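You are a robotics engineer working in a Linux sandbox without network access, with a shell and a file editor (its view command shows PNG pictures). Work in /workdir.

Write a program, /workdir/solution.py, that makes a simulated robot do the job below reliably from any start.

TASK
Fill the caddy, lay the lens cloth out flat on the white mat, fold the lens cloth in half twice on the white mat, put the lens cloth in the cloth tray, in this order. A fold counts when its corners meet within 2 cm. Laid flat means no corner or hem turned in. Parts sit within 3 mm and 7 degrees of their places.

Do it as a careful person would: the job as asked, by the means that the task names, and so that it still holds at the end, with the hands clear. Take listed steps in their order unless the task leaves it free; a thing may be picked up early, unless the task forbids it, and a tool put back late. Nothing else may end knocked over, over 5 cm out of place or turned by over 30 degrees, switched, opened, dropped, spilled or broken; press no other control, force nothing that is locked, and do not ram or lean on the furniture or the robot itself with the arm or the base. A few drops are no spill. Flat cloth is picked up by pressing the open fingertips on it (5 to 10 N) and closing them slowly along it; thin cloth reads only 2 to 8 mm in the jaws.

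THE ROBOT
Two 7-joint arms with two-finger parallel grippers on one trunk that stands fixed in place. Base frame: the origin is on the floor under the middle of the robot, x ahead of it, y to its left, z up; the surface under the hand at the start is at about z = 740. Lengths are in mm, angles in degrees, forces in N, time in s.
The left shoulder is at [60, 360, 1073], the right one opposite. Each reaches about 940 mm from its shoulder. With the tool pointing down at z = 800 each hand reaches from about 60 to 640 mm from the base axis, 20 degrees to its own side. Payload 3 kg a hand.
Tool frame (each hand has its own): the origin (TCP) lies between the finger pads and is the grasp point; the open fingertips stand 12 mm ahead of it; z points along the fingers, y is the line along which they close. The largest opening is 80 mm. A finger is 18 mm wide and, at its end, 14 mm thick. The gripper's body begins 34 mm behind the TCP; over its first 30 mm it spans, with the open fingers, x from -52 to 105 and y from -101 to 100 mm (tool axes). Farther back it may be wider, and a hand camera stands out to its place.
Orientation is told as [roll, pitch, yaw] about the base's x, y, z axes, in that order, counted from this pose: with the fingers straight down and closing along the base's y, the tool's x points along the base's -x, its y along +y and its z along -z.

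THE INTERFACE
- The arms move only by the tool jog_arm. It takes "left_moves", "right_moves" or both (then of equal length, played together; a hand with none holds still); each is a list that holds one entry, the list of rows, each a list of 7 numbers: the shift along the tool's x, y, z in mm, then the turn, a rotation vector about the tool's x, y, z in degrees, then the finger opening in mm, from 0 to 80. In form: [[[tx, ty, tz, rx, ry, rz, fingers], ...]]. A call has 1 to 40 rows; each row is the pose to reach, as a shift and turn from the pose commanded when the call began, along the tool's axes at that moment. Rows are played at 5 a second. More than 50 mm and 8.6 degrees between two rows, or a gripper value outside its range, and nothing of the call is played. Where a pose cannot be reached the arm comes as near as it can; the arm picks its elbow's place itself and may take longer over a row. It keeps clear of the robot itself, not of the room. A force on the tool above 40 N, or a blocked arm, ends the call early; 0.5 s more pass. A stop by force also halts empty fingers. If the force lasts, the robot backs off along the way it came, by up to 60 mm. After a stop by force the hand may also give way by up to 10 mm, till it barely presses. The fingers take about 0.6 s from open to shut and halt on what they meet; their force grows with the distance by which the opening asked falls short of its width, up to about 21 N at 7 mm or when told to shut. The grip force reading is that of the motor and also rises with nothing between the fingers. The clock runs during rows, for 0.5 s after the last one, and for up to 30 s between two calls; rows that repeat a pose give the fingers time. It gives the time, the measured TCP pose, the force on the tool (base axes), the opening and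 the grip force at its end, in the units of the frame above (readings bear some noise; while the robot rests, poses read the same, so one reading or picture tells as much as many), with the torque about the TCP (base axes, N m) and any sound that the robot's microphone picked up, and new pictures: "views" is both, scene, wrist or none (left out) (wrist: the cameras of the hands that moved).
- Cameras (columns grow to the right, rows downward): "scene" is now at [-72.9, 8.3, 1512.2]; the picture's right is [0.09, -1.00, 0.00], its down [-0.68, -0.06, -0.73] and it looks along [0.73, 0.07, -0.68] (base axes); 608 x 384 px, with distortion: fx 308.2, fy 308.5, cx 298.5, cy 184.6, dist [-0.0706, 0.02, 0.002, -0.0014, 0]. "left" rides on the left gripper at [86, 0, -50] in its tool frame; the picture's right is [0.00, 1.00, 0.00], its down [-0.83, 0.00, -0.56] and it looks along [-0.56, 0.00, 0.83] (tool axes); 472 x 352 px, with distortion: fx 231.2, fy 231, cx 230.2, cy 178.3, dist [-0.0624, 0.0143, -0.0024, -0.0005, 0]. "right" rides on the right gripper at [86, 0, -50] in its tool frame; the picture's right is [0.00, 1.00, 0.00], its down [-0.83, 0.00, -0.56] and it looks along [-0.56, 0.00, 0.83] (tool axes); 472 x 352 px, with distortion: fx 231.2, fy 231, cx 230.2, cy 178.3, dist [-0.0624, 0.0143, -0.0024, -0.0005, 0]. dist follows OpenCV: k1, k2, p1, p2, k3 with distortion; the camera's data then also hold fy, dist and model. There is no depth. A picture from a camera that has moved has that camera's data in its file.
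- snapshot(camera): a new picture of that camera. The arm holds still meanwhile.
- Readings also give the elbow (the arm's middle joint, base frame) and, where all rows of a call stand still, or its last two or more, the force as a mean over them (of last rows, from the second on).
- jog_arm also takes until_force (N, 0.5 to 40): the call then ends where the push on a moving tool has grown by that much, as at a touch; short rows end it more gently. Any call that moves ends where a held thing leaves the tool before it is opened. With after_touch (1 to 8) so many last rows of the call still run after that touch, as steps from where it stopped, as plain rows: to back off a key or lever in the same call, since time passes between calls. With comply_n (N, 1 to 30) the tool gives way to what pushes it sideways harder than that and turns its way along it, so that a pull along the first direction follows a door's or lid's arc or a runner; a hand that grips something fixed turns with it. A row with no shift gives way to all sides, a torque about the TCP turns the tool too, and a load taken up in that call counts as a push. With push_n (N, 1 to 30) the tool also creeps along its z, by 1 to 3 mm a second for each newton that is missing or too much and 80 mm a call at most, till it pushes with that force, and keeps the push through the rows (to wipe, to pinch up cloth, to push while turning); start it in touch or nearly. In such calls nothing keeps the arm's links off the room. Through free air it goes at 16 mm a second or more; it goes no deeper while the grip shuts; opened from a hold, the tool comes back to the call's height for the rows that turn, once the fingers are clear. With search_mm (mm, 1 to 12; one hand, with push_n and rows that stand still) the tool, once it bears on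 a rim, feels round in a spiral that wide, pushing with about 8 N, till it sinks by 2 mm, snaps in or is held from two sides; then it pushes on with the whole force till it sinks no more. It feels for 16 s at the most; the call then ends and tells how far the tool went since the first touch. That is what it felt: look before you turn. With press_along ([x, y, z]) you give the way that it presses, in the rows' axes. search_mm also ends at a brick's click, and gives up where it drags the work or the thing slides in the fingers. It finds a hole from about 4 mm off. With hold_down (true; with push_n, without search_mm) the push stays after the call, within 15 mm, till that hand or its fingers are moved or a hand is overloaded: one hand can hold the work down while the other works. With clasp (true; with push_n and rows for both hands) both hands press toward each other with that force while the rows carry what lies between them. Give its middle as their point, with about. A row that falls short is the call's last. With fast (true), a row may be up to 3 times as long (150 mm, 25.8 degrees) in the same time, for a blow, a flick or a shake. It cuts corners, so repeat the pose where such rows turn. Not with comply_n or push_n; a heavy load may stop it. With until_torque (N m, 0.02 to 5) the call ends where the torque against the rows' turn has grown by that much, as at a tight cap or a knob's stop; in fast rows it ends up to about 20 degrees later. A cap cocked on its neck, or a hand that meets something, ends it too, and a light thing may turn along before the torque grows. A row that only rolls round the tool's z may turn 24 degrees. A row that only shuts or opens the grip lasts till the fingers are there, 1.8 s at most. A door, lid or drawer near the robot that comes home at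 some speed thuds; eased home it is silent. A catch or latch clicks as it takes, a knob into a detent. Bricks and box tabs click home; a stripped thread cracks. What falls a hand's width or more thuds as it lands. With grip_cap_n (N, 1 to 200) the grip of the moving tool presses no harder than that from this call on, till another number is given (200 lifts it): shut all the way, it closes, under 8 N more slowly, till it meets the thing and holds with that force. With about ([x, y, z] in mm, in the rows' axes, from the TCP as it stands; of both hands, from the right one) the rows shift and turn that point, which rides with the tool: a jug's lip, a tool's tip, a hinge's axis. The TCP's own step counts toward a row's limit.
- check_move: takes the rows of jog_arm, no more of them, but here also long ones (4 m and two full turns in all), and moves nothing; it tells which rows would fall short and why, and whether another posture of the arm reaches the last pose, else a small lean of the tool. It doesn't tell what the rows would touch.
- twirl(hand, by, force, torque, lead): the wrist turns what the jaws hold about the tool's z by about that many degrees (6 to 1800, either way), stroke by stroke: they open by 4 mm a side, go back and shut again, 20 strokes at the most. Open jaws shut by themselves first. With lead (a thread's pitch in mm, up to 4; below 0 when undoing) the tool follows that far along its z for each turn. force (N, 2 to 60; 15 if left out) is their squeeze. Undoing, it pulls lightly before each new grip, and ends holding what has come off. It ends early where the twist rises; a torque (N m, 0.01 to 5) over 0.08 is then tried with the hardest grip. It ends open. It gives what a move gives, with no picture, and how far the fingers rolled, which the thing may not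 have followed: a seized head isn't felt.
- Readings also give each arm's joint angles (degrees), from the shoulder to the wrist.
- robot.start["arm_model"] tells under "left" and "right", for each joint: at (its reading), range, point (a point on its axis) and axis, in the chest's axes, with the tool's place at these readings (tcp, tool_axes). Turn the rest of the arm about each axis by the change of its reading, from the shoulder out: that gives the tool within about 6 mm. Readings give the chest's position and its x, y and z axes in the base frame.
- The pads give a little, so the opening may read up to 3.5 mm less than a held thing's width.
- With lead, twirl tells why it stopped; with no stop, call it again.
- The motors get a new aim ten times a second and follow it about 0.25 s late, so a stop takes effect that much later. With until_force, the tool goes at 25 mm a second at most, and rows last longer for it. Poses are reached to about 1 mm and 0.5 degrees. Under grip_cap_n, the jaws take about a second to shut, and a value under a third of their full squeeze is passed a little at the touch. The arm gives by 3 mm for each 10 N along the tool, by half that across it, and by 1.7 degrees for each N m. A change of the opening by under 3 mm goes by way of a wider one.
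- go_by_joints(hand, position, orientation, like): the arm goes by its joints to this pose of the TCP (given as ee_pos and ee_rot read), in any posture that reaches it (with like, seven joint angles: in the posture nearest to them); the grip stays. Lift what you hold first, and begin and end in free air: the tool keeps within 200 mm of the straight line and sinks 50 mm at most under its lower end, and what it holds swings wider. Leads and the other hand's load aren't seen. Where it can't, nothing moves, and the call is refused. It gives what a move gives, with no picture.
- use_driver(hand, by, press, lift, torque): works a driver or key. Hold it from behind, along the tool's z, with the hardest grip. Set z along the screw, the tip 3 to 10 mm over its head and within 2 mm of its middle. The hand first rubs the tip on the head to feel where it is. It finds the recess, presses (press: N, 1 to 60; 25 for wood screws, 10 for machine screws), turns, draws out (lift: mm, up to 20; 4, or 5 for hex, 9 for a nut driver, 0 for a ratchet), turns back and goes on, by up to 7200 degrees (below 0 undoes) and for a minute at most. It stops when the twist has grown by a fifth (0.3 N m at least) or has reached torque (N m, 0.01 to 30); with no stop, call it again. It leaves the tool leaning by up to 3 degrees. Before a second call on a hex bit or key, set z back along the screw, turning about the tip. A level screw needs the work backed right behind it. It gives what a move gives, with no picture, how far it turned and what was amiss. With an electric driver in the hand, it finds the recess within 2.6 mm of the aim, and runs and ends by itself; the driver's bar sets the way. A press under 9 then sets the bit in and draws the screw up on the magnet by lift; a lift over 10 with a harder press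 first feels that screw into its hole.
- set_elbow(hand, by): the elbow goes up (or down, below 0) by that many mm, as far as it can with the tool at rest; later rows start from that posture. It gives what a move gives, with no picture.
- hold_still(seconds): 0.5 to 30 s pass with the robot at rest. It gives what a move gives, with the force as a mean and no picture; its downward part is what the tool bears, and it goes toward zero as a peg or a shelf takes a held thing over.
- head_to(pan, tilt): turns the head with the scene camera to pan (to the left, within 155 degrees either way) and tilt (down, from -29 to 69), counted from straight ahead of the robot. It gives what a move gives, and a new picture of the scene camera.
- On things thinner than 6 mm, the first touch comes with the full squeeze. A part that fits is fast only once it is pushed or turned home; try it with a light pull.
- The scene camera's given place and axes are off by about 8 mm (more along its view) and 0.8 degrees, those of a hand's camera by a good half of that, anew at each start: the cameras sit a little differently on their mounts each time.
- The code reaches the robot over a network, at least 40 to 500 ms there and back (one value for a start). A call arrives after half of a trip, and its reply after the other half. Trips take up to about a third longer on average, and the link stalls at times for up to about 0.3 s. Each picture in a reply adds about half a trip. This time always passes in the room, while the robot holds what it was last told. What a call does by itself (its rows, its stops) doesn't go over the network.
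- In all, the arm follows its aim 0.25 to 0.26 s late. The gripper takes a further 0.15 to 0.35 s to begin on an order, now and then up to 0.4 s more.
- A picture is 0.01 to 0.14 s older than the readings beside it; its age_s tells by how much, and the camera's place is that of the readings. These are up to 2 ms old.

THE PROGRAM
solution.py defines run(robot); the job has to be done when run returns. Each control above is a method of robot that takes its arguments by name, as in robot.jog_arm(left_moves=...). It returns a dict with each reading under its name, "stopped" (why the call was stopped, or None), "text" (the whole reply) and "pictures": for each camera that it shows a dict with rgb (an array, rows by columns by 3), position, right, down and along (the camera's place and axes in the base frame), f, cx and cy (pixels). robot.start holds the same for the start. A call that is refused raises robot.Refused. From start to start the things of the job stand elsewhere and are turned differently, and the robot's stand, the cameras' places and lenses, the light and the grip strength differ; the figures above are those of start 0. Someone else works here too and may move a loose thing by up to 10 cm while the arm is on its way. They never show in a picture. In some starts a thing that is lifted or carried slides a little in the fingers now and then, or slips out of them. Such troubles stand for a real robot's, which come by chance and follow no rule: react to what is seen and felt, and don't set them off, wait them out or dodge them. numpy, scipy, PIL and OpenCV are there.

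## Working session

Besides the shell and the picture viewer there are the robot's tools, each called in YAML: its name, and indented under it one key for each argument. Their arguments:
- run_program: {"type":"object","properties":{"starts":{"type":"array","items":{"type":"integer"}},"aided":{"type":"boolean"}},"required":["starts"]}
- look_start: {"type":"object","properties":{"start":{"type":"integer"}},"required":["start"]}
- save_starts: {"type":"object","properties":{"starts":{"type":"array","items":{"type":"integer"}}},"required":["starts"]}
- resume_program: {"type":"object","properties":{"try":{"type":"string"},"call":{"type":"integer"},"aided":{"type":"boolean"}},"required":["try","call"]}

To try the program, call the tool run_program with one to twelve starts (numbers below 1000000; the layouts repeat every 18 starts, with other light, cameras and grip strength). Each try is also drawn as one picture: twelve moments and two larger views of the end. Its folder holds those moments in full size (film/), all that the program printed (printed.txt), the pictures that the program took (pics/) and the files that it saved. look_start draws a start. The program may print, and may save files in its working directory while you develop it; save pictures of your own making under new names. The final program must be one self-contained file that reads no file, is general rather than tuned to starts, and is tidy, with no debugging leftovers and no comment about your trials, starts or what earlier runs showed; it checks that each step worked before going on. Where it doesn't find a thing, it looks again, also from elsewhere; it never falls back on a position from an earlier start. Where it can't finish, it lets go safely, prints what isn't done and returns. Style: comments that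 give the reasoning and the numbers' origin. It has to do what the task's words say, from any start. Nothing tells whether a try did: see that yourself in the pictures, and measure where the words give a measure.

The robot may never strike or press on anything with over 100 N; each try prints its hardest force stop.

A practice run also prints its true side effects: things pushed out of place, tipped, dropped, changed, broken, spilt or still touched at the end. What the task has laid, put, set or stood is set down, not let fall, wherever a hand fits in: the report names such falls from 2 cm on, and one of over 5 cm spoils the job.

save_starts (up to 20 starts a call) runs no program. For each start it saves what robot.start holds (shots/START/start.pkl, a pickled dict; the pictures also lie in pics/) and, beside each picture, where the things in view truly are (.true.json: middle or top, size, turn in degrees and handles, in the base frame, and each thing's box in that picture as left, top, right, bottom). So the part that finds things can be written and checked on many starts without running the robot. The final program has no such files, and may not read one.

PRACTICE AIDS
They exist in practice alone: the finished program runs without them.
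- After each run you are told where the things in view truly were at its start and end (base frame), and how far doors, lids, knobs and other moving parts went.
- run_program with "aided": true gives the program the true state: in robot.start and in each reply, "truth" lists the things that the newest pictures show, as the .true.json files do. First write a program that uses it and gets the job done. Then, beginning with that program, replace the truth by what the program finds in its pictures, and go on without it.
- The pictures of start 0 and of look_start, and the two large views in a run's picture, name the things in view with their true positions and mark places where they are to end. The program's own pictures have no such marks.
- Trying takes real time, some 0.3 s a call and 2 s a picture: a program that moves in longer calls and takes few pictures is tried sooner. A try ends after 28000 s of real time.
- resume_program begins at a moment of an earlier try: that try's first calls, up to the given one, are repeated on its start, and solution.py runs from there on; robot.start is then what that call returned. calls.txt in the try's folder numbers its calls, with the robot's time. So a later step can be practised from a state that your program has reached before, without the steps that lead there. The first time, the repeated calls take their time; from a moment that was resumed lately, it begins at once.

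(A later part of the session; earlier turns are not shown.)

```bash
cd /workdir; cat src/40_parts.py src/50_bench.py
```

```text
# ---------------------------------------------------------------------------- the parts and the caddy

WORK_AREA = ((500.0, -760.0), (960.0, 860.0))       # the table in front of the leaflet, as far as the hands reach


def circle(radius, count=24):
    return radius * heading(np.arange(count) * 360.0 / count).T


def lathed(*rings):
    return np.concatenate([lifted(circle(radius), z) for radius, z in rings])


def boxed(length, width, *heights):
    return np.array([(x * length / 2, y * width / 2, z) for x in (-1, 1) for y in (-1, 1) for z in heights], float)


class Part:
    """A part as convex pieces of one colour each, in its own frame: the origin under its foot, z up.

    mark is the colour by which it is sought, and the height of that colour's middle. It is gripped at the height
    grip, where it has these widths: one if it is round, else across its y and across its x. place and axes tell where it was last seen.
    """

    def __init__(self, name, pieces, mark, grip, *widths):
        self.name, self.pieces, self.mark = name, pieces, mark
        self.grip, self.widths, self.is_round = grip, widths, len(widths) == 1
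        self.points = np.concatenate([p for _, p in pieces])
        self.height = self.points[:, 2].max()
        self.place, self.axes = None, np.eye(3)

    @property
    def upright(self):
        return self.axes[2, 2] > 0.9

    def skin(self, place=None, part_axes=None):
        """Points on the part's surface, a few mm apart, where it is or would be."""
        blends = np.linspace(0, 1, 12)[:, None, None]
        points = [self.points]
        for _, piece in self.pieces:
            low, high = (piece[piece[:, 2] == pick(piece[:, 2])] for pick in (np.min, np.max))
            if not self.is_round:
                low, high = ((p * blends + p[[2, 3, 0, 1]] * (1 - blends)).reshape(-1, 3) for p in (low, high))
            points.append((low * blends + high * (1 - blends)).reshape(-1, 3))
        part_axes = self.axes if part_axes is None else part_axes
        return np.concatenate(points) @ part_axes.T + (self.place if place is None else place)


def make_parts():
    """The parts in the leaflet's order, which is also that of their sockets. The shapes were measured in level
    pictures; a piece without a colour, a top face or a label, counts by its edges alone. Each grip lies high enough
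    for the palm, 34 behind the TCP, to pass over the part's own top and its neighbours in the caddy."""
    bulb = [(24 * np.cos(a), 42 + 32 * np.sin(a)) for a in np.radians(np.arange(-40, 81, 12))]
    return [
        Part("air blower", [("dark", lathed((20, 0), (20, 20))), ("red", lathed(*bulb)),
                            ("dark", lathed((5.5, 73), (2.2, 108)))], ("red", 44), 88, 10),
        Part("fluid bottle", [("white", lathed((16, 0), (16, 50), (8.8, 60))),
                              ("blue", lathed((8.8, 60), (8.8, 70), (4, 84)))], ("blue", 70), 54, 32),
        Part("swab tube", [("green", lathed((12, 0), (12, 24))), (None, lathed((12, 24), (12, 66))),
                           ("white", lathed((12.8, 66), (12.8, 80))), (None, lathed((12.8, 80)))], ("green", 12), 68, 25),
        Part("dust brush", [("orange", lathed((9, 0), (9, 37))), (None, lathed((7.5, 37), (7.5, 47))),
                            ("dark", lathed((7, 47), (8.8, 62), (6, 66)))], ("orange", 16), 54, 17),
        Part("tissue pack", [("blue", boxed(44, 18, 0, 60)), (None, boxed(44, 18, 60))], ("blue", 48), 52, 18, 44),
    ]


def outline(view, part, place, part_axes):
    """Points on the part's visible outlines: their places, their pixels, the outward normals there, the colours."""
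    eye_height = (view.place - place) @ part_axes[:, 2]
    places, pixels, normals, colours, nearer = [], [], [], [], []
    for colour, piece in sorted(part.pieces, key=lambda p: abs(p[1][:, 2].mean() - eye_height)):
        points = piece @ part_axes.T + place
        shown = view.pixels(points).astype(np.float32)
        if shown.min() < -500:
            break
        order = cv2.convexHull(shown, returnPoints=False)[:, 0]
        ring = np.append(order, order[0])
        run = np.append(0, np.cumsum(np.linalg.norm(np.diff(shown[ring], axis=0), axis=1)))
        steps = np.linspace(0, run[-1], int(np.clip(run[-1] / 3, 12, 60)), endpoint=False) + 0.01
        for step, i in zip(steps, np.searchsorted(run, steps) - 1):
            a, b, share = ring[i], ring[i + 1], (step - run[i]) / (run[i + 1] - run[i])
            pixel = shown[a] + share * (shown[b] - shown[a])
            if all(cv2.pointPolygonTest(hull, pixel.tolist(), True) < -0.2 for hull in nearer):
                places.append(points[a] + share * (points[b] - points[a]))
                pixels.append(pixel)
                normals.append(-left_of(unit(shown[b] - shown[a])))
                colours.append(colour or "")
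        if np.ptp(piece[:, 2]) > 0:
            nearer.append(shown[order])
    if not places:
        return np.zeros((0, 3)), np.zeros((0, 2)), np.zeros((0, 2)), np.array([])
    keep = sample(view.mask("clear"), np.array(pixels)) > 0.99
    return [np.array(a)[keep] for a in (places, pixels, normals, colours)]


def colour_match(view, pixels, normals, colours, leave_out=("", "white")):
    """The share of the outline that has the part's colour inside and not outside. White is left out of a verdict,
    since it does not show on the mat."""
    hits, count = 0.0, 0
    for colour in sorted(set(colours) - set(leave_out)):
        at, step = pixels[..., colours == colour, :], 2.5 * normals[colours == colour]
        hits = hits + (sample(view.mask(colour), at - step) * (1 - sample(view.mask(colour), at + step))).sum(-1)
        count += len(step)
    return hits / max(count, 12) + np.zeros(pixels.shape[:-2])


def edge_match(view, pixels, normals, colours):
    """How sharply the picture changes across the outline; the root keeps strong edges from ruling alone."""
    step = sample(view.rgb, pixels + 0.9 * normals) - sample(view.rgb, pixels - 0.9 * normals)
    return np.sqrt(np.linalg.norm(step, axis=-1)).mean(-1)


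def whole_match(view, pixels, normals, colours):
    return colour_match(view, pixels, normals, colours, [""]) + 2 * edge_match(view, pixels, normals, colours)


def nudged(view, part, place, part_axes, ways, trials, match, pivot):
    """Tries small moves of the part, and gives the best match with its place and axes.

    ways are shifts and turns about the pivot (rows of six numbers); trials tell how much of each to try.
    """
    points, pixels, normals, colours = outline(view, part, place, part_axes)
    if len(points) < 12:
        return 0.0, place, part_axes
    slopes = [view.pixels(points + w[:3] + np.cross(np.radians(w[3:]), points - pivot)) - view.pixels(points)
              for w in ways]
    scores = match(view, pixels + np.tensordot(trials, slopes, 1), normals, colours)
    move = trials[scores >= 0.995 * scores.max()].mean(0) @ ways
    turn = Rotation.from_rotvec(move[3:], degrees=True).as_matrix()
    return float(scores.max()), pivot + move[:3] + turn @ (place - pivot), turn @ part_axes


def stances(part, lying):
    """The ways a part may rest: its axes, and the height of its foot's middle over the table."""
    if not lying:
        return [(turned(np.eye(3), a).T, 0.0) for a in ([0] if part.is_round else range(0, 180, 10))]
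    flat = np.array([[0, -1, 0], [0, 0, -1], [1, 0, 0]], float)
    on_edge = np.array([[0, 0, 1], [0, -1, 0], [1, 0, 0]], float)
    ways = [flat] if part.is_round else [flat, on_edge]
    return [(turned(w, a).T, -(part.points @ w)[:, 2].min()) for w in ways
            for a in range(0, 360 if part.is_round else 180, 10)]


def fit_part(view, part, xy, ground, lying=False, span=12.0):
    """The part with its mark near xy, fitted to one picture: the match from 0 to 1, its place and its axes."""
    on_table = np.eye(6)[[0, 1, 5]]
    best = (0.0, None, None)
    for part_axes, height in stances(part, lying):
        place = np.array([*(xy - part.mark[1] * part_axes[:2, 2]), ground + height])
        best = max(best, nudged(view, part, place, part_axes, on_table[:2], spread((span, 1.5), (span, 1.5)),
                                whole_match, place), key=lambda b: b[0])
    _, place, part_axes = best
    if place is None:
        return best
    for most, step in ((2.5, 0.5), (0.8, 0.2)):
        turns = (0, 1) if part.is_round and not lying else (3 * most, 3 * step)
        _, place, part_axes = nudged(view, part, place, part_axes, on_table, spread((most, step), (most, step), turns),
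                                     edge_match, place + part_axes[:, 2] * part.height / 2)
    return float(colour_match(view, *outline(view, part, place, part_axes)[1:])), place, part_axes


def mark_spots(views, part, lying):
    """The likeliest places of the part's coloured mark on the table, best first."""
    grid = Grid(*WORK_AREA, 3.0)
    colour, height = part.mark
    heights = [part.points[:, 1].max()] if lying else [height - 8, height, height + 8]
    score = ndimage.gaussian_filter(np.mean([grid.share(views, colour, TABLE + z) for z in heights], 0), 1.5)
    # The tray is blue too, but no part has a patch 70 across.
    wide = ndimage.minimum_filter(grid.share(views, colour) > 0.4, 23)
    score[ndimage.maximum_filter(wide, 60)] = 0
    peaks = np.argwhere((score == ndimage.maximum_filter(score, 11)) & (score > 0.15))
    return [grid.place(p) for p in sorted(peaks, key=lambda p: -score[tuple(p)])]


class Caddy:
    """The caddy's middle and turn. Its y runs from the slot to the widest socket.

    Measured in pictures from above: the sockets' places along it, the radii of the rims' middles, the half sides
    of the slot's rim, and the heights of the rims and of the sockets' floors.
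    """
    SOCKETS, RADII, SLOT = (92.0, 38.0, -9.0, -52.0, -95.0), (22.6, 18.6, 14.6, 11.7), (25.0, 12.2)
    RIM, FLOOR, HALF = TABLE + 23.6, TABLE + 6.0, (34.0, 120.0)

    def __init__(self, middle, turn):
        self.middle, self.turn = np.array(middle, float), float(turn)

    def socket(self, index):
        return self.middle + self.SOCKETS[index] * heading(self.turn + 90)

    def skin(self):
        return lifted(self.middle + turned(self.rims(0), self.turn), self.RIM)

    @classmethod
    def rims(cls, wider):
        rings = [circle(r + wider, 32) + [0, y] for r, y in zip(cls.RADII, cls.SOCKETS)]
        run, (a, b) = np.linspace(-0.8, 0.8, 10), cls.SLOT
        walls = [np.c_[run * a, np.full(10, s * (b + wider))] for s in (-1, 1)]
        walls += [np.c_[np.full(10, s * (a + wider)), run * b] for s in (-1, 1)]
        return np.concatenate(rings + [w + [0, cls.SOCKETS[4]] for w in walls])


def find_caddy(views, mat):
    """A grey strip of the caddy's size with table on both long sides, roughly; None if there is none."""
    grid = Grid(*WORK_AREA, 4.0)
    off_mat = mat.beyond(grid.xy) > 5
    grey, green = grid.share(views, "grey", TABLE + 8) * off_mat, grid.share(views, "table", TABLE + 8)
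    body = spread((24, 8), (112, 8))
    border = np.concatenate([spread((48, 96), (112, 8)), spread((24, 8), (132, 264))])
    fits = [(*grid.peak(grid.mean_at(grey, turned(body, a)) * grid.mean_at(green, turned(border, a))), a)
            for a in range(-90, 90, 6)]
    score, middle, turn = max(fits, key=lambda f: f[0])
    return Caddy(middle, turn) if score > 0.25 else None


def fit_caddy(views, rough):
    """Fits the rims, which are brighter than the walls on either side. Gives the caddy and that contrast."""
    greys = [cv2.GaussianBlur(v.rgb.mean(2), (0, 0), 0.5) for v in views]

    def contrast(middles, turn):
        total = 0.0
        for view, grey in zip(views, greys):
            rim, inner, outer = (sample(grey, view.pixels(lifted(middles[:, None] + turned(Caddy.rims(d), turn),
                                                                 Caddy.RIM))) for d in (0, -2.8, 2.8))
            total += (np.clip(rim - inner, -0.2, 0.2) + np.clip(rim - outer, -0.2, 0.2)).mean(1) / 2
        return total / len(views)

    best, turns = (0.0, rough), [end + a for end in (0, 180) for a in np.arange(-7.5, 7.6, 1.5)]
    for shifts in (spread((18, 1.5), (18, 1.5)), spread((1.6, 0.2), (1.6, 0.2))):
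        start, best = best[1], (0.0, best[1])
        for turn in turns:
            scores = contrast(start.middle + shifts, start.turn + turn)
            if scores.max() > best[0]:
                best = (float(scores.max()), Caddy(start.middle + shifts[scores.argmax()], wrap(start.turn + turn)))
        turns = np.arange(-1, 1.1, 0.2)
    return best[1], best[0]


# ------------------------------------------------------------------------------------------ the bench

class Bench:
    """What all steps share: the arms, the cameras and the mat."""

    def __init__(self, robot):
        self.robot, self.arms = robot, Arms(robot)
        self.mounts = {name: np.zeros(6) for name in (*HANDS, "scene")}
        self.whites = {name: np.full(3, 200.0) for name in self.mounts}
        self.mat, self.first_views = None, []

    def look(self, name):
        self.arms.reply = reply = self.robot.snapshot(camera=name)
        hand = (self.arms.measured(name), self.arms.width(name)) if name in HANDS else ()
        return View(name, reply["pictures"][name], self.mounts, self.whites, *hand)

    def rest_pose(self, hand):
        """Beside the table's front corner, where the arm hides nothing from the head."""
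        return pose((400, 650 * SIDE[hand]), 1050)

    def park(self, *hands):
        self.arms.move({h: [at_height(self.arms.aim[h], max(self.arms.aim[h][2], 950)), self.rest_pose(h)]
                        for h in hands})

    def ground(self, xy):
        return MAT_TOP if self.mat.beyond(xy) < 0 else TABLE

    def survey(self):
        """Finds the mat, and learns from it where the cameras truly sit and how they show white."""
        self.arms.move({h: [(self.rest_pose(h), 80)] for h in HANDS})
        for head in (None, (0, 43), (30, 43), (-30, 43)):
            if head:
                self.robot.head_to(pan=head[0], tilt=head[1])
            scene = self.look("scene")
            mat = find_mat(scene)
            if mat is None:
                continue
            views = [scene] + self.mat_views(mat)
            for name in self.whites:
                self.whites[name] = mat_white([v for v in views if v.name == name], mat)
            # Good fits leave a tenth of a pixel.
            self.mat, misfit = calibrate(views, mat)
            if misfit < 0.4:
                self.first_views = views
                return
            self.park(*HANDS)
        raise Trouble("the white mat was not found")

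    def mat_views(self, mat):
        """Each hand looks at the mat from its side and from the front; the left, which needs the finest aim for
        the caddy, looks across it the other way too."""
        def over(hand, ahead, aside, z, yaw):
            return within_reach(hand, pose(mat.middle + [ahead, aside * SIDE[hand]], z, yaw * SIDE[hand]))

        views = []
        for place in ((-80, 190, 970, -90), (-140, 220, 1000, 0)):
            self.arms.move({h: [over(h, *place)] for h in HANDS}, rest=4)
            views += [self.look(h) for h in HANDS]
        across = over("left", -50, 40, 960, 75 + azimuth(outward("left", mat.middle)))
        self.arms.move({"left": [across], "right": [self.rest_pose("right")]}, rest=4)
        return views + [self.look("left")]
```

```bash
cd /workdir; cat src/60_caddy.py; cat dev/mk.sh dev/dbg.py dev/log.py dev/e3.py
```

```text
# ----------------------------------------------------------------------------------- filling the caddy

class Filling:
    """Stands the parts in their sockets, one by one."""

    CLEAR = TABLE + 128     # over the tallest thing, the blower in its socket, with 14 to spare
    SURE = 0.45             # right fits match 0.6 and more, wrong ones under 0.3

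    def __init__(self, bench):
        self.bench, self.arms = bench, bench.arms
        self.parts, self.caddy, self.hand = make_parts(), None, "left"
        self.width = 0.0    # of the part, across the planned grip

    def run(self):
        self.find_caddy()
        for part in self.parts:
            self.seek(part, self.bench.first_views)
        for _ in range(3):
            for index, part in enumerate(self.parts):
                for _ in range(5):
                    if self.seated(index):
                        break
                    self.transfer(index)
                else:
                    raise Trouble(f"the {part.name} is not in the caddy")
            if self.check():
                return
        raise Trouble("the caddy is not filled")

    # ---- looking

    def above(self, p):
        """The pose raised till fingertips and palm pass over everything on the table."""
        return shifted(p, z=self.CLEAR - min(p[2] - TIP, palm_height(p)))

    def travel(self, goal, opening):
        here = self.arms.aim[self.hand]
        self.arms.go(self.hand, at_height(here, max(here[2], self.above(here)[2])), (goal, opening), rest=3)

    def look_at(self, xy, yaw=0.0, z=905.0):
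        """A picture with xy in its middle, where the camera's axis meets things 25 tall."""
        back = 0.675 * (z + 50 - TABLE - 25) - 86
        self.travel(within_reach(self.hand, pose(xy - back * heading(yaw), z, yaw)), 80)
        return self.bench.look(self.hand)

    def sweep(self):
        """Pictures of the table round the caddy and the mat, for when a thing is not where it was."""
        aside = SIDE[self.hand] * np.array([0, 1.0])
        middle = self.bench.mat.middle + [-60, 0]
        for offset, yaw in ((300, 0), (100, -40), (500, 30), (300, -90), (-150, -30)):
            yield self.look_at(middle + offset * aside, yaw * SIDE[self.hand], 1000)

    def find_caddy(self):
        views = list(self.bench.first_views)
        for extra in itertools.chain([None], self.sweep()):
            views += [extra] if extra else []
            rough = find_caddy(views, self.bench.mat)
            if rough is None:
                continue
            # The rims stand out by about 0.18 where the fit is right, and by under 0.1 elsewhere.
            view = self.look_at(rough.middle)
            self.caddy, contrast = fit_caddy([view], rough)
            if contrast > 0.12:
                return
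        raise Trouble("the caddy was not found")

    def seek(self, part, views, lying=False):
        """Looks for the part in these pictures, and notes where it is. Tells whether it was found."""
        close = [v for v in views if v.tool is not None]
        best = (self.SURE, None, None)
        for spot in mark_spots(views, part, lying)[:4]:
            seeing = [v for v in close if sample(v.mask("clear"), v.pixels(lifted([spot], TABLE + 30)))[0] > 0.5]
            for view in sorted(seeing, key=lambda v: dist(v.place[:2], spot))[:2]:
                fit = fit_part(view, part, spot, self.bench.ground(spot), lying, span=18)
                if fit[0] > best[0] and not self.taken(part, fit[1]):
                    best = fit
        if best[1] is not None:
            part.place, part.axes = best[1:]
        return best[1] is not None

    def taken(self, part, place):
        return any(p is not part and p.place is not None and self.seated(i) and dist(p.place[:2], place[:2]) < 20
                   for i, p in enumerate(self.parts))

    def search(self, part):
        part.place = None
        for view in self.sweep():
            if self.seek(part, [view]):
                return
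        raise Trouble(f"the {part.name} was not found")

    def refit(self, part, view, span=12.0):
        """Fits the part anew near where it was. Tells whether it is still there."""
        mark = (part.place + part.mark[1] * part.axes[:, 2])[:2]
        match, place, part_axes = fit_part(view, part, mark, self.bench.ground(mark), not part.upright, span)
        if match > self.SURE:
            part.place, part.axes = place, part_axes
        return match > self.SURE

    def seated(self, index):
        part = self.parts[index]
        return (part.place is not None and part.upright and dist(part.place[:2], self.caddy.socket(index)) < 3
                and abs(part.place[2] - Caddy.FLOOR) < 3)

    def confirm(self, index, view):
        """Tells whether the picture shows the part down in its socket."""
        part, socket = self.parts[index], lifted(self.caddy.socket(index), Caddy.FLOOR)
        upright = turned(np.eye(3), self.caddy.turn).T
        ways = np.eye(6)[:3]
        _, place, _ = nudged(view, part, socket, upright, ways, spread((1, 1), (1, 1), (20, 1)), edge_match, socket)
        return abs(place[2] - socket[2]) < 4 and colour_match(view, *outline(view, part, place, upright)[1:]) > 0.2

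    def check(self):
        """A last look at the whole caddy; a part that does not show in its socket is sought again."""
        view = self.look_at(self.caddy.middle, 0, 950)
        for index, part in enumerate(self.parts):
            if not self.confirm(index, view):
                part.place = None
        return all(self.seated(i) for i in range(len(self.parts)))

    # ---- planning

    def obstacles(self, part):
        return np.concatenate([self.caddy.skin()] + [p.skin() for p in self.parts
                                                     if p is not part and p.place is not None])

    def worth(self, p, opening, obstacles):
        """How good a gripping pose is: room round the hand first, then reach. Below 0 it will not do."""
        near = obstacles[np.linalg.norm(obstacles[:, :2] - p[:2], axis=1) < 190]
        gaps = [hand_gap(shifted(p, z=z), opening, near) for z in (0, 15, 30, 50)] if len(near) else []
        gap, reach = min(gaps + [palm_height(p) - MAT_TOP - 10]), spare_reach(self.hand, p)
        if gap < 2 or reach < 6 or yaw_room(self.hand, p) < 0:
            return min(gap - 2, reach - 6, yaw_room(self.hand, p)) - 50
        return min(gap, 12) + min(reach, 30) / 4

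    def plan(self, index):
        """The poses for taking the part and for setting it down, and the opening for taking it.

        The hand may lean about the line along which it closes, by the same angle in both; the part stays upright.
        """
        part, obstacles = self.parts[index], self.obstacles(self.parts[index])

        def best(xy, z, yaws, lean, opening, near_yaw):
            poses = [pose(xy, z + part.grip, yaw, lean * heading(yaw)) for yaw in yaws]
            return max(((self.worth(p, opening, obstacles) - 0.01 * abs(p[3] - near_yaw), p) for p in poses),
                       key=lambda c: c[0])

        any_yaw, both_ends = np.arange(-225, 226, 15), np.array([-360, -180, 0, 180])
        plans = []
        for (across, width), lean in itertools.product(zip((0, 90), part.widths), (0, 10, 20, 30, -10, -20)):
            put_yaws, take_yaws = (any_yaw if part.is_round else turn + across + both_ends
                                   for turn in (self.caddy.turn, azimuth(part.axes[:, 0])))
            put_worth, put = best(self.caddy.socket(index), Caddy.FLOOR, put_yaws, lean, width + 10, 0)
            for room in (18, 10):
                take_worth, take = best(part.place, part.place[2], take_yaws, lean, width + room, put[3])
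                # A plain, wide-open grip on the broad faces is worth a few mm of room.
                plain = 0.3 * room - 0.15 * abs(lean) - 0.1 * across
                plans.append((put_worth + take_worth + plain, take, put, width + room, width))
        _, take, put, opening, self.width = max(plans, key=lambda p: p[0])
        return take, put, opening

    def carry_height(self, part, take, put):
        """How high the part's foot is carried: as low as clears the way, so that little can come of a slip."""
        obstacles, radius = self.obstacles(part), np.linalg.norm(part.points[:, :2], axis=1).max()
        for foot in np.arange(Caddy.RIM + 8, self.CLEAR, 12):
            way = [at_height(take + (put - take) * t, foot + part.grip) for t in np.linspace(0, 1, 25)]
            tall = obstacles[obstacles[:, 2] > foot - 7, :2]
            hand_gaps = [hand_gap(p, self.width, obstacles) for p in way]
            if (min(hand_gaps) >= min(10, hand_gaps[0], hand_gaps[-1])
                    and all(np.all(np.linalg.norm(tall - p[:2], axis=1) > radius + 9) for p in way[1:-1])):
                return foot
        return self.CLEAR

    # ---- doing

    def transfer(self, index):
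        """One try at taking the part to its socket. Whatever comes of it, the hand ends empty."""
        part = self.parts[index]
        if part.place is None:
            self.search(part)
        taken = self.take(index)
        if taken is None:
            return
        put, held = taken
        foot = self.carry_height(part, self.arms.aim[self.hand], put)
        over = at_height(put, Caddy.RIM + 8 + part.grip)
        carried = self.arms.go(self.hand, at_height(self.arms.aim[self.hand], foot + part.grip),
                               at_height(put, foot + part.grip), over, step=25, rest=3)
        seated = carried and self.holds() and self.insert(index, over, held)
        self.arms.grip({self.hand: self.width + 10}, rows=2)
        self.arms.go(self.hand, self.above(self.arms.aim[self.hand]), step=30, rest=1)
        view = self.bench.look(self.hand)
        if seated and self.confirm(index, view):
            part.place, part.axes = lifted(self.caddy.socket(index), Caddy.FLOOR), turned(np.eye(3), self.caddy.turn).T
        elif not self.seek(part, [view]):
            part.place = None

    def holds(self):
        # The pads give by up to 3.5.
        return self.width - 6 < self.arms.width(self.hand) < self.width + 4

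    def take(self, index):
        """Grips the part. Gives the pose for setting it down and the part's place in the hand, or None."""
        part, arms, hand = self.parts[index], self.arms, self.hand
        # The part may have been moved meanwhile, so the aim is taken from straight above it.
        for _ in range(4):
            take, put, opening = self.plan(index)
            if dist(arms.aim[hand][:2], take[:2]) < 15 and dist(arms.aim[hand][3:], take[3:]) < 8:
                break
            self.travel(self.above(take), opening)
            view = self.bench.look(hand)
            if not self.refit(part, view) and not self.seek(part, [view]):
                self.search(part)
        arms.go(hand, (self.above(take), opening), take, step=25, rest=3)
        if not self.refit(part, self.bench.look(hand), 6) or dist(part.place[:2], take[:2]) > 5:
            arms.go(hand, self.above(take), step=30)
            self.seek(part, [self.bench.look(hand)])
            return None
        take[:2] = part.place[:2]
        arms.trim(hand, take)
        arms.grip({hand: 0}, rows=2)
        view = self.bench.look(hand)
        if not self.holds() or not self.refit(part, view, 3):
            arms.grip({hand: opening}, rows=2)
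            arms.go(hand, self.above(take), step=30)
            return None
        tool_axes = axes(view.tool)
        return put, ((part.place - view.tool[:3]) @ tool_axes, tool_axes.T @ part.axes)

    def in_hand(self, part, view, held):
        """The part's place in the hand now. Between flat pads it can only slide and swing in their plane."""
        tool, tool_axes = view.tool[:3], axes(view.tool)
        place, part_axes = tool + tool_axes @ held[0], tool_axes @ held[1]
        ways = np.array([[0, 0, 1, 0, 0, 0], [0, 0, 0, *tool_axes[:, 1]], [*heading(view.tool[3]), 0, 0, 0, 0]])
        before = float(edge_match(view, *outline(view, part, place, part_axes)[1:]))
        _, new_place, new_axes = nudged(view, part, place, part_axes, ways, spread((15, 1.5), (20, 2), (6, 1.5)),
                                        whole_match, tool)
        for size in (2.0, 0.6):
            match, new_place, new_axes = nudged(view, part, new_place, new_axes, ways,
                                                spread(*[(size, size / 4)] * 3), edge_match, tool)
        self.slip = (before, match, np.round(new_place - place, 1))
        # Along the camera's view the fit is soft, so a move is believed only where it fits clearly better.
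        if match > 1.12 * before:
            return (new_place - tool) @ tool_axes, tool_axes.T @ new_axes
        return held

    def insert(self, index, over, held):
        """Lowers the held part into its socket. Tells whether it stands on the socket's floor."""
        part, arms, hand = self.parts[index], self.arms, self.hand
        socket = self.caddy.socket(index)
        for attempt in range(3):
            held = self.in_hand(part, self.bench.look(hand), held)
            # Turn the hand so that the part stands plumb, then bring its foot over the socket.
            now = arms.aim[hand]
            plumb = Rotation.from_rotvec(np.cross(axes(now) @ held[1][:, 2], [0, 0, 1])).as_matrix() @ axes(now)
            over = pose_of(lifted(socket, Caddy.RIM + 6) - plumb @ held[0], plumb, now[3])
            arms.go(hand, at_height(over, max(over[2], now[2])), over, step=10, rest=3)
            arms.trim(hand, over)
            down = shifted(over, z=Caddy.FLOOR - Caddy.RIM - 6)
            arms.go(hand, shifted(down, z=-3), step=3, until_force=4)
            self.note = (attempt, np.round(arms.measured(hand)[:3] - down[:3], 1), arms.force(hand))
            if not self.holds():
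                return False
            if arms.measured(hand)[2] < down[2] + 4:
                return True
            # It bears on the rim: feel round for the hole.
            press = axes(arms.aim[hand]).T @ [0, 0, -1.0]
            arms.grip({hand: 0}, rows=2, push_n=6, search_mm=4, press_along=press.tolist())
            if arms.measured(hand)[2] < down[2] + 4:
                return True
            arms.go(hand, over, step=10, rest=3)
        return False

#!/bin/bash
cd /workdir; cat $(ls src/*.py | grep -v 99_) dev/dbg.py dev/log.py "$@" > solution.py; python3 -c "import py_compile;py_compile.compile('solution.py',doraise=True)" && python3 -m pyflakes solution.py 2>/dev/null | head

# ---- development aids (never part of the final program)
import pickle, time
_T0=time.time()
def truth_of(r,name):
    for t in r.get('truth',[]) or []:
        if t['name']==name: return t
def keep(obj,name):
    pickle.dump(obj,open(name+'.pkl','wb'))
def say(arms,tag,hands=HANDS):
    r=arms.reply
    print(f"[{r['clock']:.0f}s] {tag} "+' | '.join(f"{h[0]} {np.round(arms.measured(h),1).tolist()} w{arms.width(h)} F{r[h+'_force']}" for h in hands)+(f" STOP {r['stopped']}" if r['stopped'] else ''))
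def tcloth(r,tag=''):
    t=truth_of(r,'lens cloth')
    if t: print('   CLOTH',tag,[[int(v) for v in c] for c in t['own_corners']],'top',t['top_z'],'open',t['lies_open'])
    return t

_LOG=open('log.txt','w')
def log(*a):
    print(*a,file=_LOG); _LOG.flush()
def fmt(v):
    if isinstance(v,np.ndarray): return str(np.round(v,1).tolist()) if v.size<=12 else f'<{v.shape}>'
    if isinstance(v,(float,np.floating)): return f'{v:.2f}'
    if isinstance(v,(list,tuple)): return '('+', '.join(fmt(x) for x in v[:8])+')'
    if isinstance(v,dict): return '{'+', '.join(f'{k}:{fmt(x)}' for k,x in v.items())+'}'
    if hasattr(v,'name'): return str(v.name)
    return str(v)[:60]
_CLOCK=[0,0]
def trace(cls,*names):
    for n in names:
        def mk(f,n=n):
            def g(self,*a,**k):
                r=f(self,*a,**k); log(f'[{_CLOCK[0]:.0f}s c{_CLOCK[1]}] {n}{fmt(a)} -> {fmt(r)}'); return r
            return g
        setattr(cls,n,mk(getattr(cls,n)))
class Spy:
    def __init__(s,r): s._r=r; s.start=r.start; s.Refused=r.Refused
    def __getattr__(s,n):
        f=getattr(s._r,n)
        def g(**k):
            r=f(**k); _CLOCK[1]+=1
            if isinstance(r,dict) and 'clock' in r:
                _CLOCK[0]=r['clock']
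                if r.get('stopped') and not ('until_force' in k and 'touch' in str(r['stopped'])) : log(f'[{r["clock"]:.0f}s c{_CLOCK[1]}] !! {n} stopped: {r["stopped"]}')
                if r.get('sound'): log('   sound',r['sound'])
            return r
        return g
_look=Bench.look; _SHOTS=[]
def _look2(self,name):
    v=_look(self,name); r=self.arms.reply
    _SHOTS.append(dict(name=name,pic=r['pictures'][name],tool=v.tool,opening=v.opening,truth=r.get('truth'),clock=r['clock'],call=_CLOCK[1]))
    v.shot=len(_SHOTS)-1; v.truth=r.get('truth'); return v
Bench.look=_look2
def save_all(bench):
    keep(dict(shots=_SHOTS,mounts=bench.mounts,whites=bench.whites,mat=bench.mat and (bench.mat.middle,bench.mat.turn,bench.mat.side)),'all')

trace(Filling,'seek','plan','refit','carry_height','confirm','check','take','search','holds')
_ih=Filling.in_hand
def _ih2(self,part,view,held):
    r=_ih(self,part,view,held); t=truth_of({'truth':view.truth},part.name)
    mid=view.tool[:3]+axes(view.tool)@(r[0]+r[1][:,2]*part.height/2)
    log(f'  in_hand shot {view.shot}',part.name,fmt(self.slip),'changed' if r is not held else 'same','est-true',t and fmt(mid-t['centre']),t and t['tilt']); return r
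Filling.in_hand=_ih2
_ins=Filling.insert
def _ins2(self,*a):
    r=_ins(self,*a); log('  insert',r,fmt(self.note)); 
    if self.note[0] or not r or self.note[1][2]>4: print('insert',a[0],r,fmt(self.note))
    return r
Filling.insert=_ins2
def run(robot):
    b=Bench(Spy(robot))
    try:
        b.survey(); f=Filling(b); f.run(); print('filled')
    except Trouble as e: print('TROUBLE',e)
    finally: save_all(b); print(round(time.time()-_T0))
```

```bash
cd /workdir; sed -i 's/SURE = 0.45             # right fits match 0.6 and more, wrong ones under 0.3/SURE = 0.3              # right fits match 0.4 and more, wrong ones under 0.2/' src/60_caddy.py; grep -n SURE src/60_caddy.py; dev/mk.sh dev/e3.py; wc -l solution.py
```

```text
8:    SURE = 0.3              # right fits match 0.4 and more, wrong ones under 0.2
71:        best = (self.SURE, None, None)
97:        if match > self.SURE:
99:        return match > self.SURE
1147 solution.py
```

run_program:
  starts: [0,2,5,7,1,13]
  aided: true

```text
start 0: the program crashed; ended at 4 s after 2 calls; force stops 0; side effects: none; picture: runs/016_start0/film.png
truly, at the start (base frame, mm): air blower middle [728.0, 377.0, 794.0], turned 11.0 degrees; fluid bottle middle [697.0, 539.0, 782.0], turned 88.0 degrees; swab tube middle [704.0, 437.0, 780.0], turned -103.0 degrees; dust brush middle [677.0, 316.0, 773.0], turned 123.0 degrees; tissue pack middle [609.0, 508.0, 770.0], turned -55.0 degrees; lens cloth middle [636.0, -218.0, 760.0], its own corners [[706.0, -206.0, 741.0], [669.0, -293.0, 753.0], [651.0, -304.0, 744.0], [641.0, -154.0, 741.0]], 22% lying open; white mat top [740.0, 100.0, 742.0], turned -90.0 degrees; clean tray top [850.0, -239.0, 744.0], turned -83.0 degrees; cloth tray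 middle [850.0, -239.0, 750.0], turned -83.0 degrees
truly, at the end (base frame, mm): air blower middle [728.0, 377.0, 794.0], turned 11.0 degrees; fluid bottle middle [697.0, 539.0, 782.0], turned 88.0 degrees; swab tube middle [704.0, 437.0, 780.0], turned -103.0 degrees; dust brush middle [677.0, 316.0, 773.0], turned 123.0 degrees; tissue pack middle [609.0, 508.0, 770.0], turned -55.0 degrees; lens cloth middle [636.0, -218.0, 760.0], its own corners [[706.0, -206.0, 741.0], [669.0, -293.0, 753.0], [651.0, -304.0, 744.0], [641.0, -154.0, 741.0]], 22% lying open; white mat top [740.0, 100.0, 742.0], turned -90.0 degrees; clean tray top [850.0, -239.0, 744.0], turned -83.0 degrees
3
Traceback (most recent call last):
  File "solution.py", line 1145, in run
    b.survey(); f=Filling(b); f.run(); print('filled')
    ~~~~~~~~^^
  File "solution.py", line 770, in survey
    scene = self.look("scene")
  File "solution.py", line 1123, in _look2
    _SHOTS.append(dict(name=name,pic=r['pictures'][name],tool=v.tool,opening=v.opening,truth=r.get('truth'),clock=r['clock'],call=_CLOCK[1]))
                                                                                                                  ~^^^^^^^^^
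KeyError: 'clock'

start 2: the program crashed; ended at 4 s after 2 calls; force stops 0; side effects: none; picture: runs/016_start2/film.png
truly, at the start (base frame, mm): air blower middle [714.0, 406.0, 794.0], turned 121.0 degrees; fluid bottle middle [716.0, 522.0, 782.0], turned -25.0 degrees; swab tube middle [568.0, 359.0, 780.0], turned -107.0 degrees; dust brush middle [699.0, 295.0, 773.0], turned 11.0 degrees; tissue pack middle [689.0, 217.0, 772.0], turned 107.0 degrees; lens cloth middle [609.0, -196.0, 764.0], its own corners [[689.0, -186.0, 741.0], [662.0, -259.0, 741.0], [588.0, -286.0, 749.0], [614.0, -101.0, 741.0]], 22% lying open; white mat top [740.0, 100.0, 742.0], turned -90.0 degrees; clean tray top [918.0, -220.0, 744.0], turned -67.0 degrees; caddy middle [810.0, 415.0, 752.0], turned -90.0 degrees
truly, at the end (base frame, mm): air blower middle [714.0, 406.0, 794.0], turned 121.0 degrees; fluid bottle middle [716.0, 522.0, 782.0], turned -25.0 degrees; swab tube middle [568.0, 359.0, 780.0], turned -107.0 degrees; dust brush middle [699.0, 295.0, 773.0], turned 11.0 degrees; tissue pack middle [689.0, 217.0, 772.0], turned 107.0 degrees; lens cloth middle [609.0, -196.0, 764.0], its own corners [[689.0, -186.0, 741.0], [662.0, -259.0, 741.0], [588.0, -286.0, 749.0], [614.0, -101.0, 741.0]], 22% lying open; white mat top [740.0, 100.0, 742.0], turned -90.0 degrees; clean tray top [918.0, -220.0, 744.0], turned -67.0 degrees
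4
Traceback (most recent call last):
  File "solution.py", line 1145, in run
    b.survey(); f=Filling(b); f.run(); print('filled')
    ~~~~~~~~^^
  File "solution.py", line 770, in survey
    scene = self.look("scene")
  File "solution.py", line 1123, in _look2
    _SHOTS.append(dict(name=name,pic=r['pictures'][name],tool=v.tool,opening=v.opening,truth=r.get('truth'),clock=r['clock'],call=_CLOCK[1]))
                                                                                                                  ~^^^^^^^^^
KeyError: 'clock'

start 5: the program crashed; ended at 4 s after 2 calls; force stops 0; side effects: none; picture: runs/016_start5/film.png
truly, at the start (base frame, mm): air blower middle [642.0, 668.0, 794.0], turned 35.0 degrees; fluid bottle middle [718.0, 495.0, 782.0], turned -126.0 degrees; swab tube middle [817.0, 311.0, 782.0], turned 170.0 degrees; dust brush middle [635.0, 468.0, 773.0], turned 99.0 degrees; tissue pack middle [720.0, 579.0, 770.0], turned 85.0 degrees; lens cloth middle [632.0, -142.0, 761.0], its own corners [[696.0, -126.0, 741.0], [677.0, -214.0, 749.0], [604.0, -226.0, 750.0], [635.0, -77.0, 741.0]], 21% lying open; white mat top [740.0, 200.0, 742.0], turned -90.0 degrees; clean tray top [903.0, -111.0, 744.0], turned -86.0 degrees
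truly, at the end (base frame, mm): air blower middle [642.0, 668.0, 794.0], turned 35.0 degrees; fluid bottle middle [718.0, 495.0, 782.0], turned -126.0 degrees; swab tube middle [817.0, 311.0, 782.0], turned 170.0 degrees; dust brush middle [635.0, 468.0, 773.0], turned 99.0 degrees; tissue pack middle [720.0, 579.0, 770.0], turned 85.0 degrees; lens cloth middle [632.0, -142.0, 761.0], its own corners [[696.0, -126.0, 741.0], [677.0, -214.0, 749.0], [604.0, -226.0, 750.0], [635.0, -77.0, 741.0]], 21% lying open; white mat top [740.0, 200.0, 742.0], turned -90.0 degrees; clean tray top [903.0, -111.0, 744.0], turned -86.0 degrees
3
Traceback (most recent call last):
  File "solution.py", line 1145, in run
    b.survey(); f=Filling(b); f.run(); print('filled')
    ~~~~~~~~^^
  File "solution.py", line 770, in survey
    scene = self.look("scene")
  File "solution.py", line 1123, in _look2
    _SHOTS.append(dict(name=name,pic=r['pictures'][name],tool=v.tool,opening=v.opening,truth=r.get('truth'),clock=r['clock'],call=_CLOCK[1]))
                                                                                                                  ~^^^^^^^^^
KeyError: 'clock'

start 7: the program crashed; ended at 5 s after 2 calls; force stops 0; side effects: none; picture: runs/016_start7/film.png
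truly, at the start (base frame, mm): air blower middle [581.0, 415.0, 794.0], turned -4.0 degrees; fluid bottle middle [667.0, 441.0, 782.0], turned 36.0 degrees; swab tube middle [772.0, 247.0, 782.0], turned 84.0 degrees; dust brush middle [671.0, 552.0, 773.0], turned -68.0 degrees; tissue pack middle [634.0, 610.0, 770.0], turned -86.0 degrees; lens cloth middle [599.0, -154.0, 755.0], its own corners [[704.0, -166.0, 741.0], [636.0, -226.0, 741.0], [554.0, -212.0, 741.0], [534.0, -21.0, 741.0]], 37% lying open; white mat top [740.0, 200.0, 742.0], turned -90.0 degrees; clean tray top [863.0, -103.0, 744.0], turned -81.0 degrees; cloth tray middle [863.0, -103.0, 750.0], turned -81.0 degrees
truly, at the end (base frame, mm): air blower middle [581.0, 415.0, 794.0], turned -4.0 degrees; fluid bottle middle [667.0, 441.0, 782.0], turned 36.0 degrees; swab tube middle [772.0, 247.0, 782.0], turned 84.0 degrees; dust brush middle [671.0, 552.0, 773.0], turned -68.0 degrees; tissue pack middle [634.0, 610.0, 770.0], turned -86.0 degrees; lens cloth middle [599.0, -154.0, 755.0], its own corners [[704.0, -166.0, 741.0], [636.0, -226.0, 741.0], [554.0, -212.0, 741.0], [534.0, -21.0, 741.0]], 37% lying open; white mat top [740.0, 200.0, 742.0], turned -90.0 degrees; clean tray top [863.0, -103.0, 744.0], turned -81.0 degrees
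4
Traceback (most recent call last):
  File "solution.py", line 1145, in run
    b.survey(); f=Filling(b); f.run(); print('filled')
    ~~~~~~~~^^
  File "solution.py", line 770, in survey
    scene = self.look("scene")
  File "solution.py", line 1123, in _look2
    _SHOTS.append(dict(name=name,pic=r['pictures'][name],tool=v.tool,opening=v.opening,truth=r.get('truth'),clock=r['clock'],call=_CLOCK[1]))
                                                                                                                  ~^^^^^^^^^
KeyError: 'clock'

start 1: the program crashed; ended at 4 s after 2 calls; force stops 0; side effects: none; picture: runs/016_start1/film.png
truly, at the start (base frame, mm): air blower middle [585.0, 291.0, 794.0], turned -29.0 degrees; fluid bottle middle [756.0, 276.0, 782.0], turned 165.0 degrees; swab tube middle [618.0, 166.0, 780.0], turned 29.0 degrees; dust brush middle [587.0, 12.0, 773.0], turned -112.0 degrees; tissue pack middle [678.0, 201.0, 770.0], turned -48.0 degrees; lens cloth middle [607.0, -513.0, 756.0], its own corners [[699.0, -506.0, 741.0], [651.0, -594.0, 741.0], [576.0, -590.0, 741.0], [525.0, -395.0, 738.0]], 33% lying open; white mat top [740.0, -200.0, 742.0], turned -90.0 degrees; clean tray top [943.0, -471.0, 744.0], turned -73.0 degrees; caddy middle [810.0, 115.0, 752.0], turned -90.0 degrees
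truly, at the end (base frame, mm): air blower middle [585.0, 291.0, 794.0], turned -29.0 degrees; fluid bottle middle [756.0, 276.0, 782.0], turned 165.0 degrees; swab tube middle [618.0, 166.0, 780.0], turned 29.0 degrees; dust brush middle [587.0, 12.0, 773.0], turned -112.0 degrees; tissue pack middle [678.0, 201.0, 770.0], turned -48.0 degrees; lens cloth middle [607.0, -513.0, 756.0], its own corners [[699.0, -506.0, 741.0], [651.0, -594.0, 741.0], [576.0, -590.0, 741.0], [525.0, -395.0, 738.0]], 33% lying open; white mat top [740.0, -200.0, 742.0], turned -90.0 degrees; clean tray top [943.0, -471.0, 744.0], turned -73.0 degrees
4
Traceback (most recent call last):
  File "solution.py", line 1145, in run
    b.survey(); f=Filling(b); f.run(); print('filled')
    ~~~~~~~~^^
  File "solution.py", line 770, in survey
    scene = self.look("scene")
  File "solution.py", line 1123, in _look2
    _SHOTS.append(dict(name=name,pic=r['pictures'][name],tool=v.tool,opening=v.opening,truth=r.get('truth'),clock=r['clock'],call=_CLOCK[1]))
                                                                                                                  ~^^^^^^^^^
KeyError: 'clock'

start 13: the program crashed; ended at 4 s after 2 calls; force stops 0; side effects: none; picture: runs/016_start13/film.png
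truly, at the start (base frame, mm): air blower middle [583.0, 677.0, 794.0], turned -127.0 degrees; fluid bottle middle [741.0, 503.0, 782.0], turned -174.0 degrees; swab tube middle [674.0, 491.0, 780.0], turned -142.0 degrees; dust brush middle [605.0, 539.0, 773.0], turned -141.0 degrees; tissue pack middle [674.0, 548.0, 770.0], turned -6.0 degrees; lens cloth middle [558.0, -72.0, 748.0], its own corners [[652.0, -91.0, 741.0], [598.0, -146.0, 740.0], [528.0, -136.0, 692.0], [517.0, 63.0, 727.0]], 30% lying open; white mat top [740.0, 250.0, 742.0], turned -90.0 degrees; clean tray top [836.0, -68.0, 744.0], turned -88.0 degrees; cloth tray middle [836.0, -68.0, 750.0], turned -88.0 degrees; caddy middle [810.0, 565.0, 752.0], turned -90.0 degrees
truly, at the end (base frame, mm): air blower middle [583.0, 677.0, 794.0], turned -127.0 degrees; fluid bottle middle [741.0, 503.0, 782.0], turned -174.0 degrees; swab tube middle [674.0, 491.0, 780.0], turned -142.0 degrees; dust brush middle [605.0, 539.0, 773.0], turned -141.0 degrees; tissue pack middle [674.0, 548.0, 770.0], turned -6.0 degrees; lens cloth middle [558.0, -72.0, 748.0], its own corners [[652.0, -91.0, 741.0], [598.0, -146.0, 740.0], [528.0, -136.0, 692.0], [517.0, 63.0, 727.0]], 30% lying open; white mat top [740.0, 250.0, 742.0], turned -90.0 degrees; clean tray top [836.0, -68.0, 744.0], turned -88.0 degrees
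3
Traceback (most recent call last):
  File "solution.py", line 1145, in run
    b.survey(); f=Filling(b); f.run(); print('filled')
    ~~~~~~~~^^
  File "solution.py", line 770, in survey
    scene = self.look("scene")
  File "solution.py", line 1123, in _look2
    _SHOTS.append(dict(name=name,pic=r['pictures'][name],tool=v.tool,opening=v.opening,truth=r.get('truth'),clock=r['clock'],call=_CLOCK[1]))
                                                                                                                  ~^^^^^^^^^
KeyError: 'clock'
```

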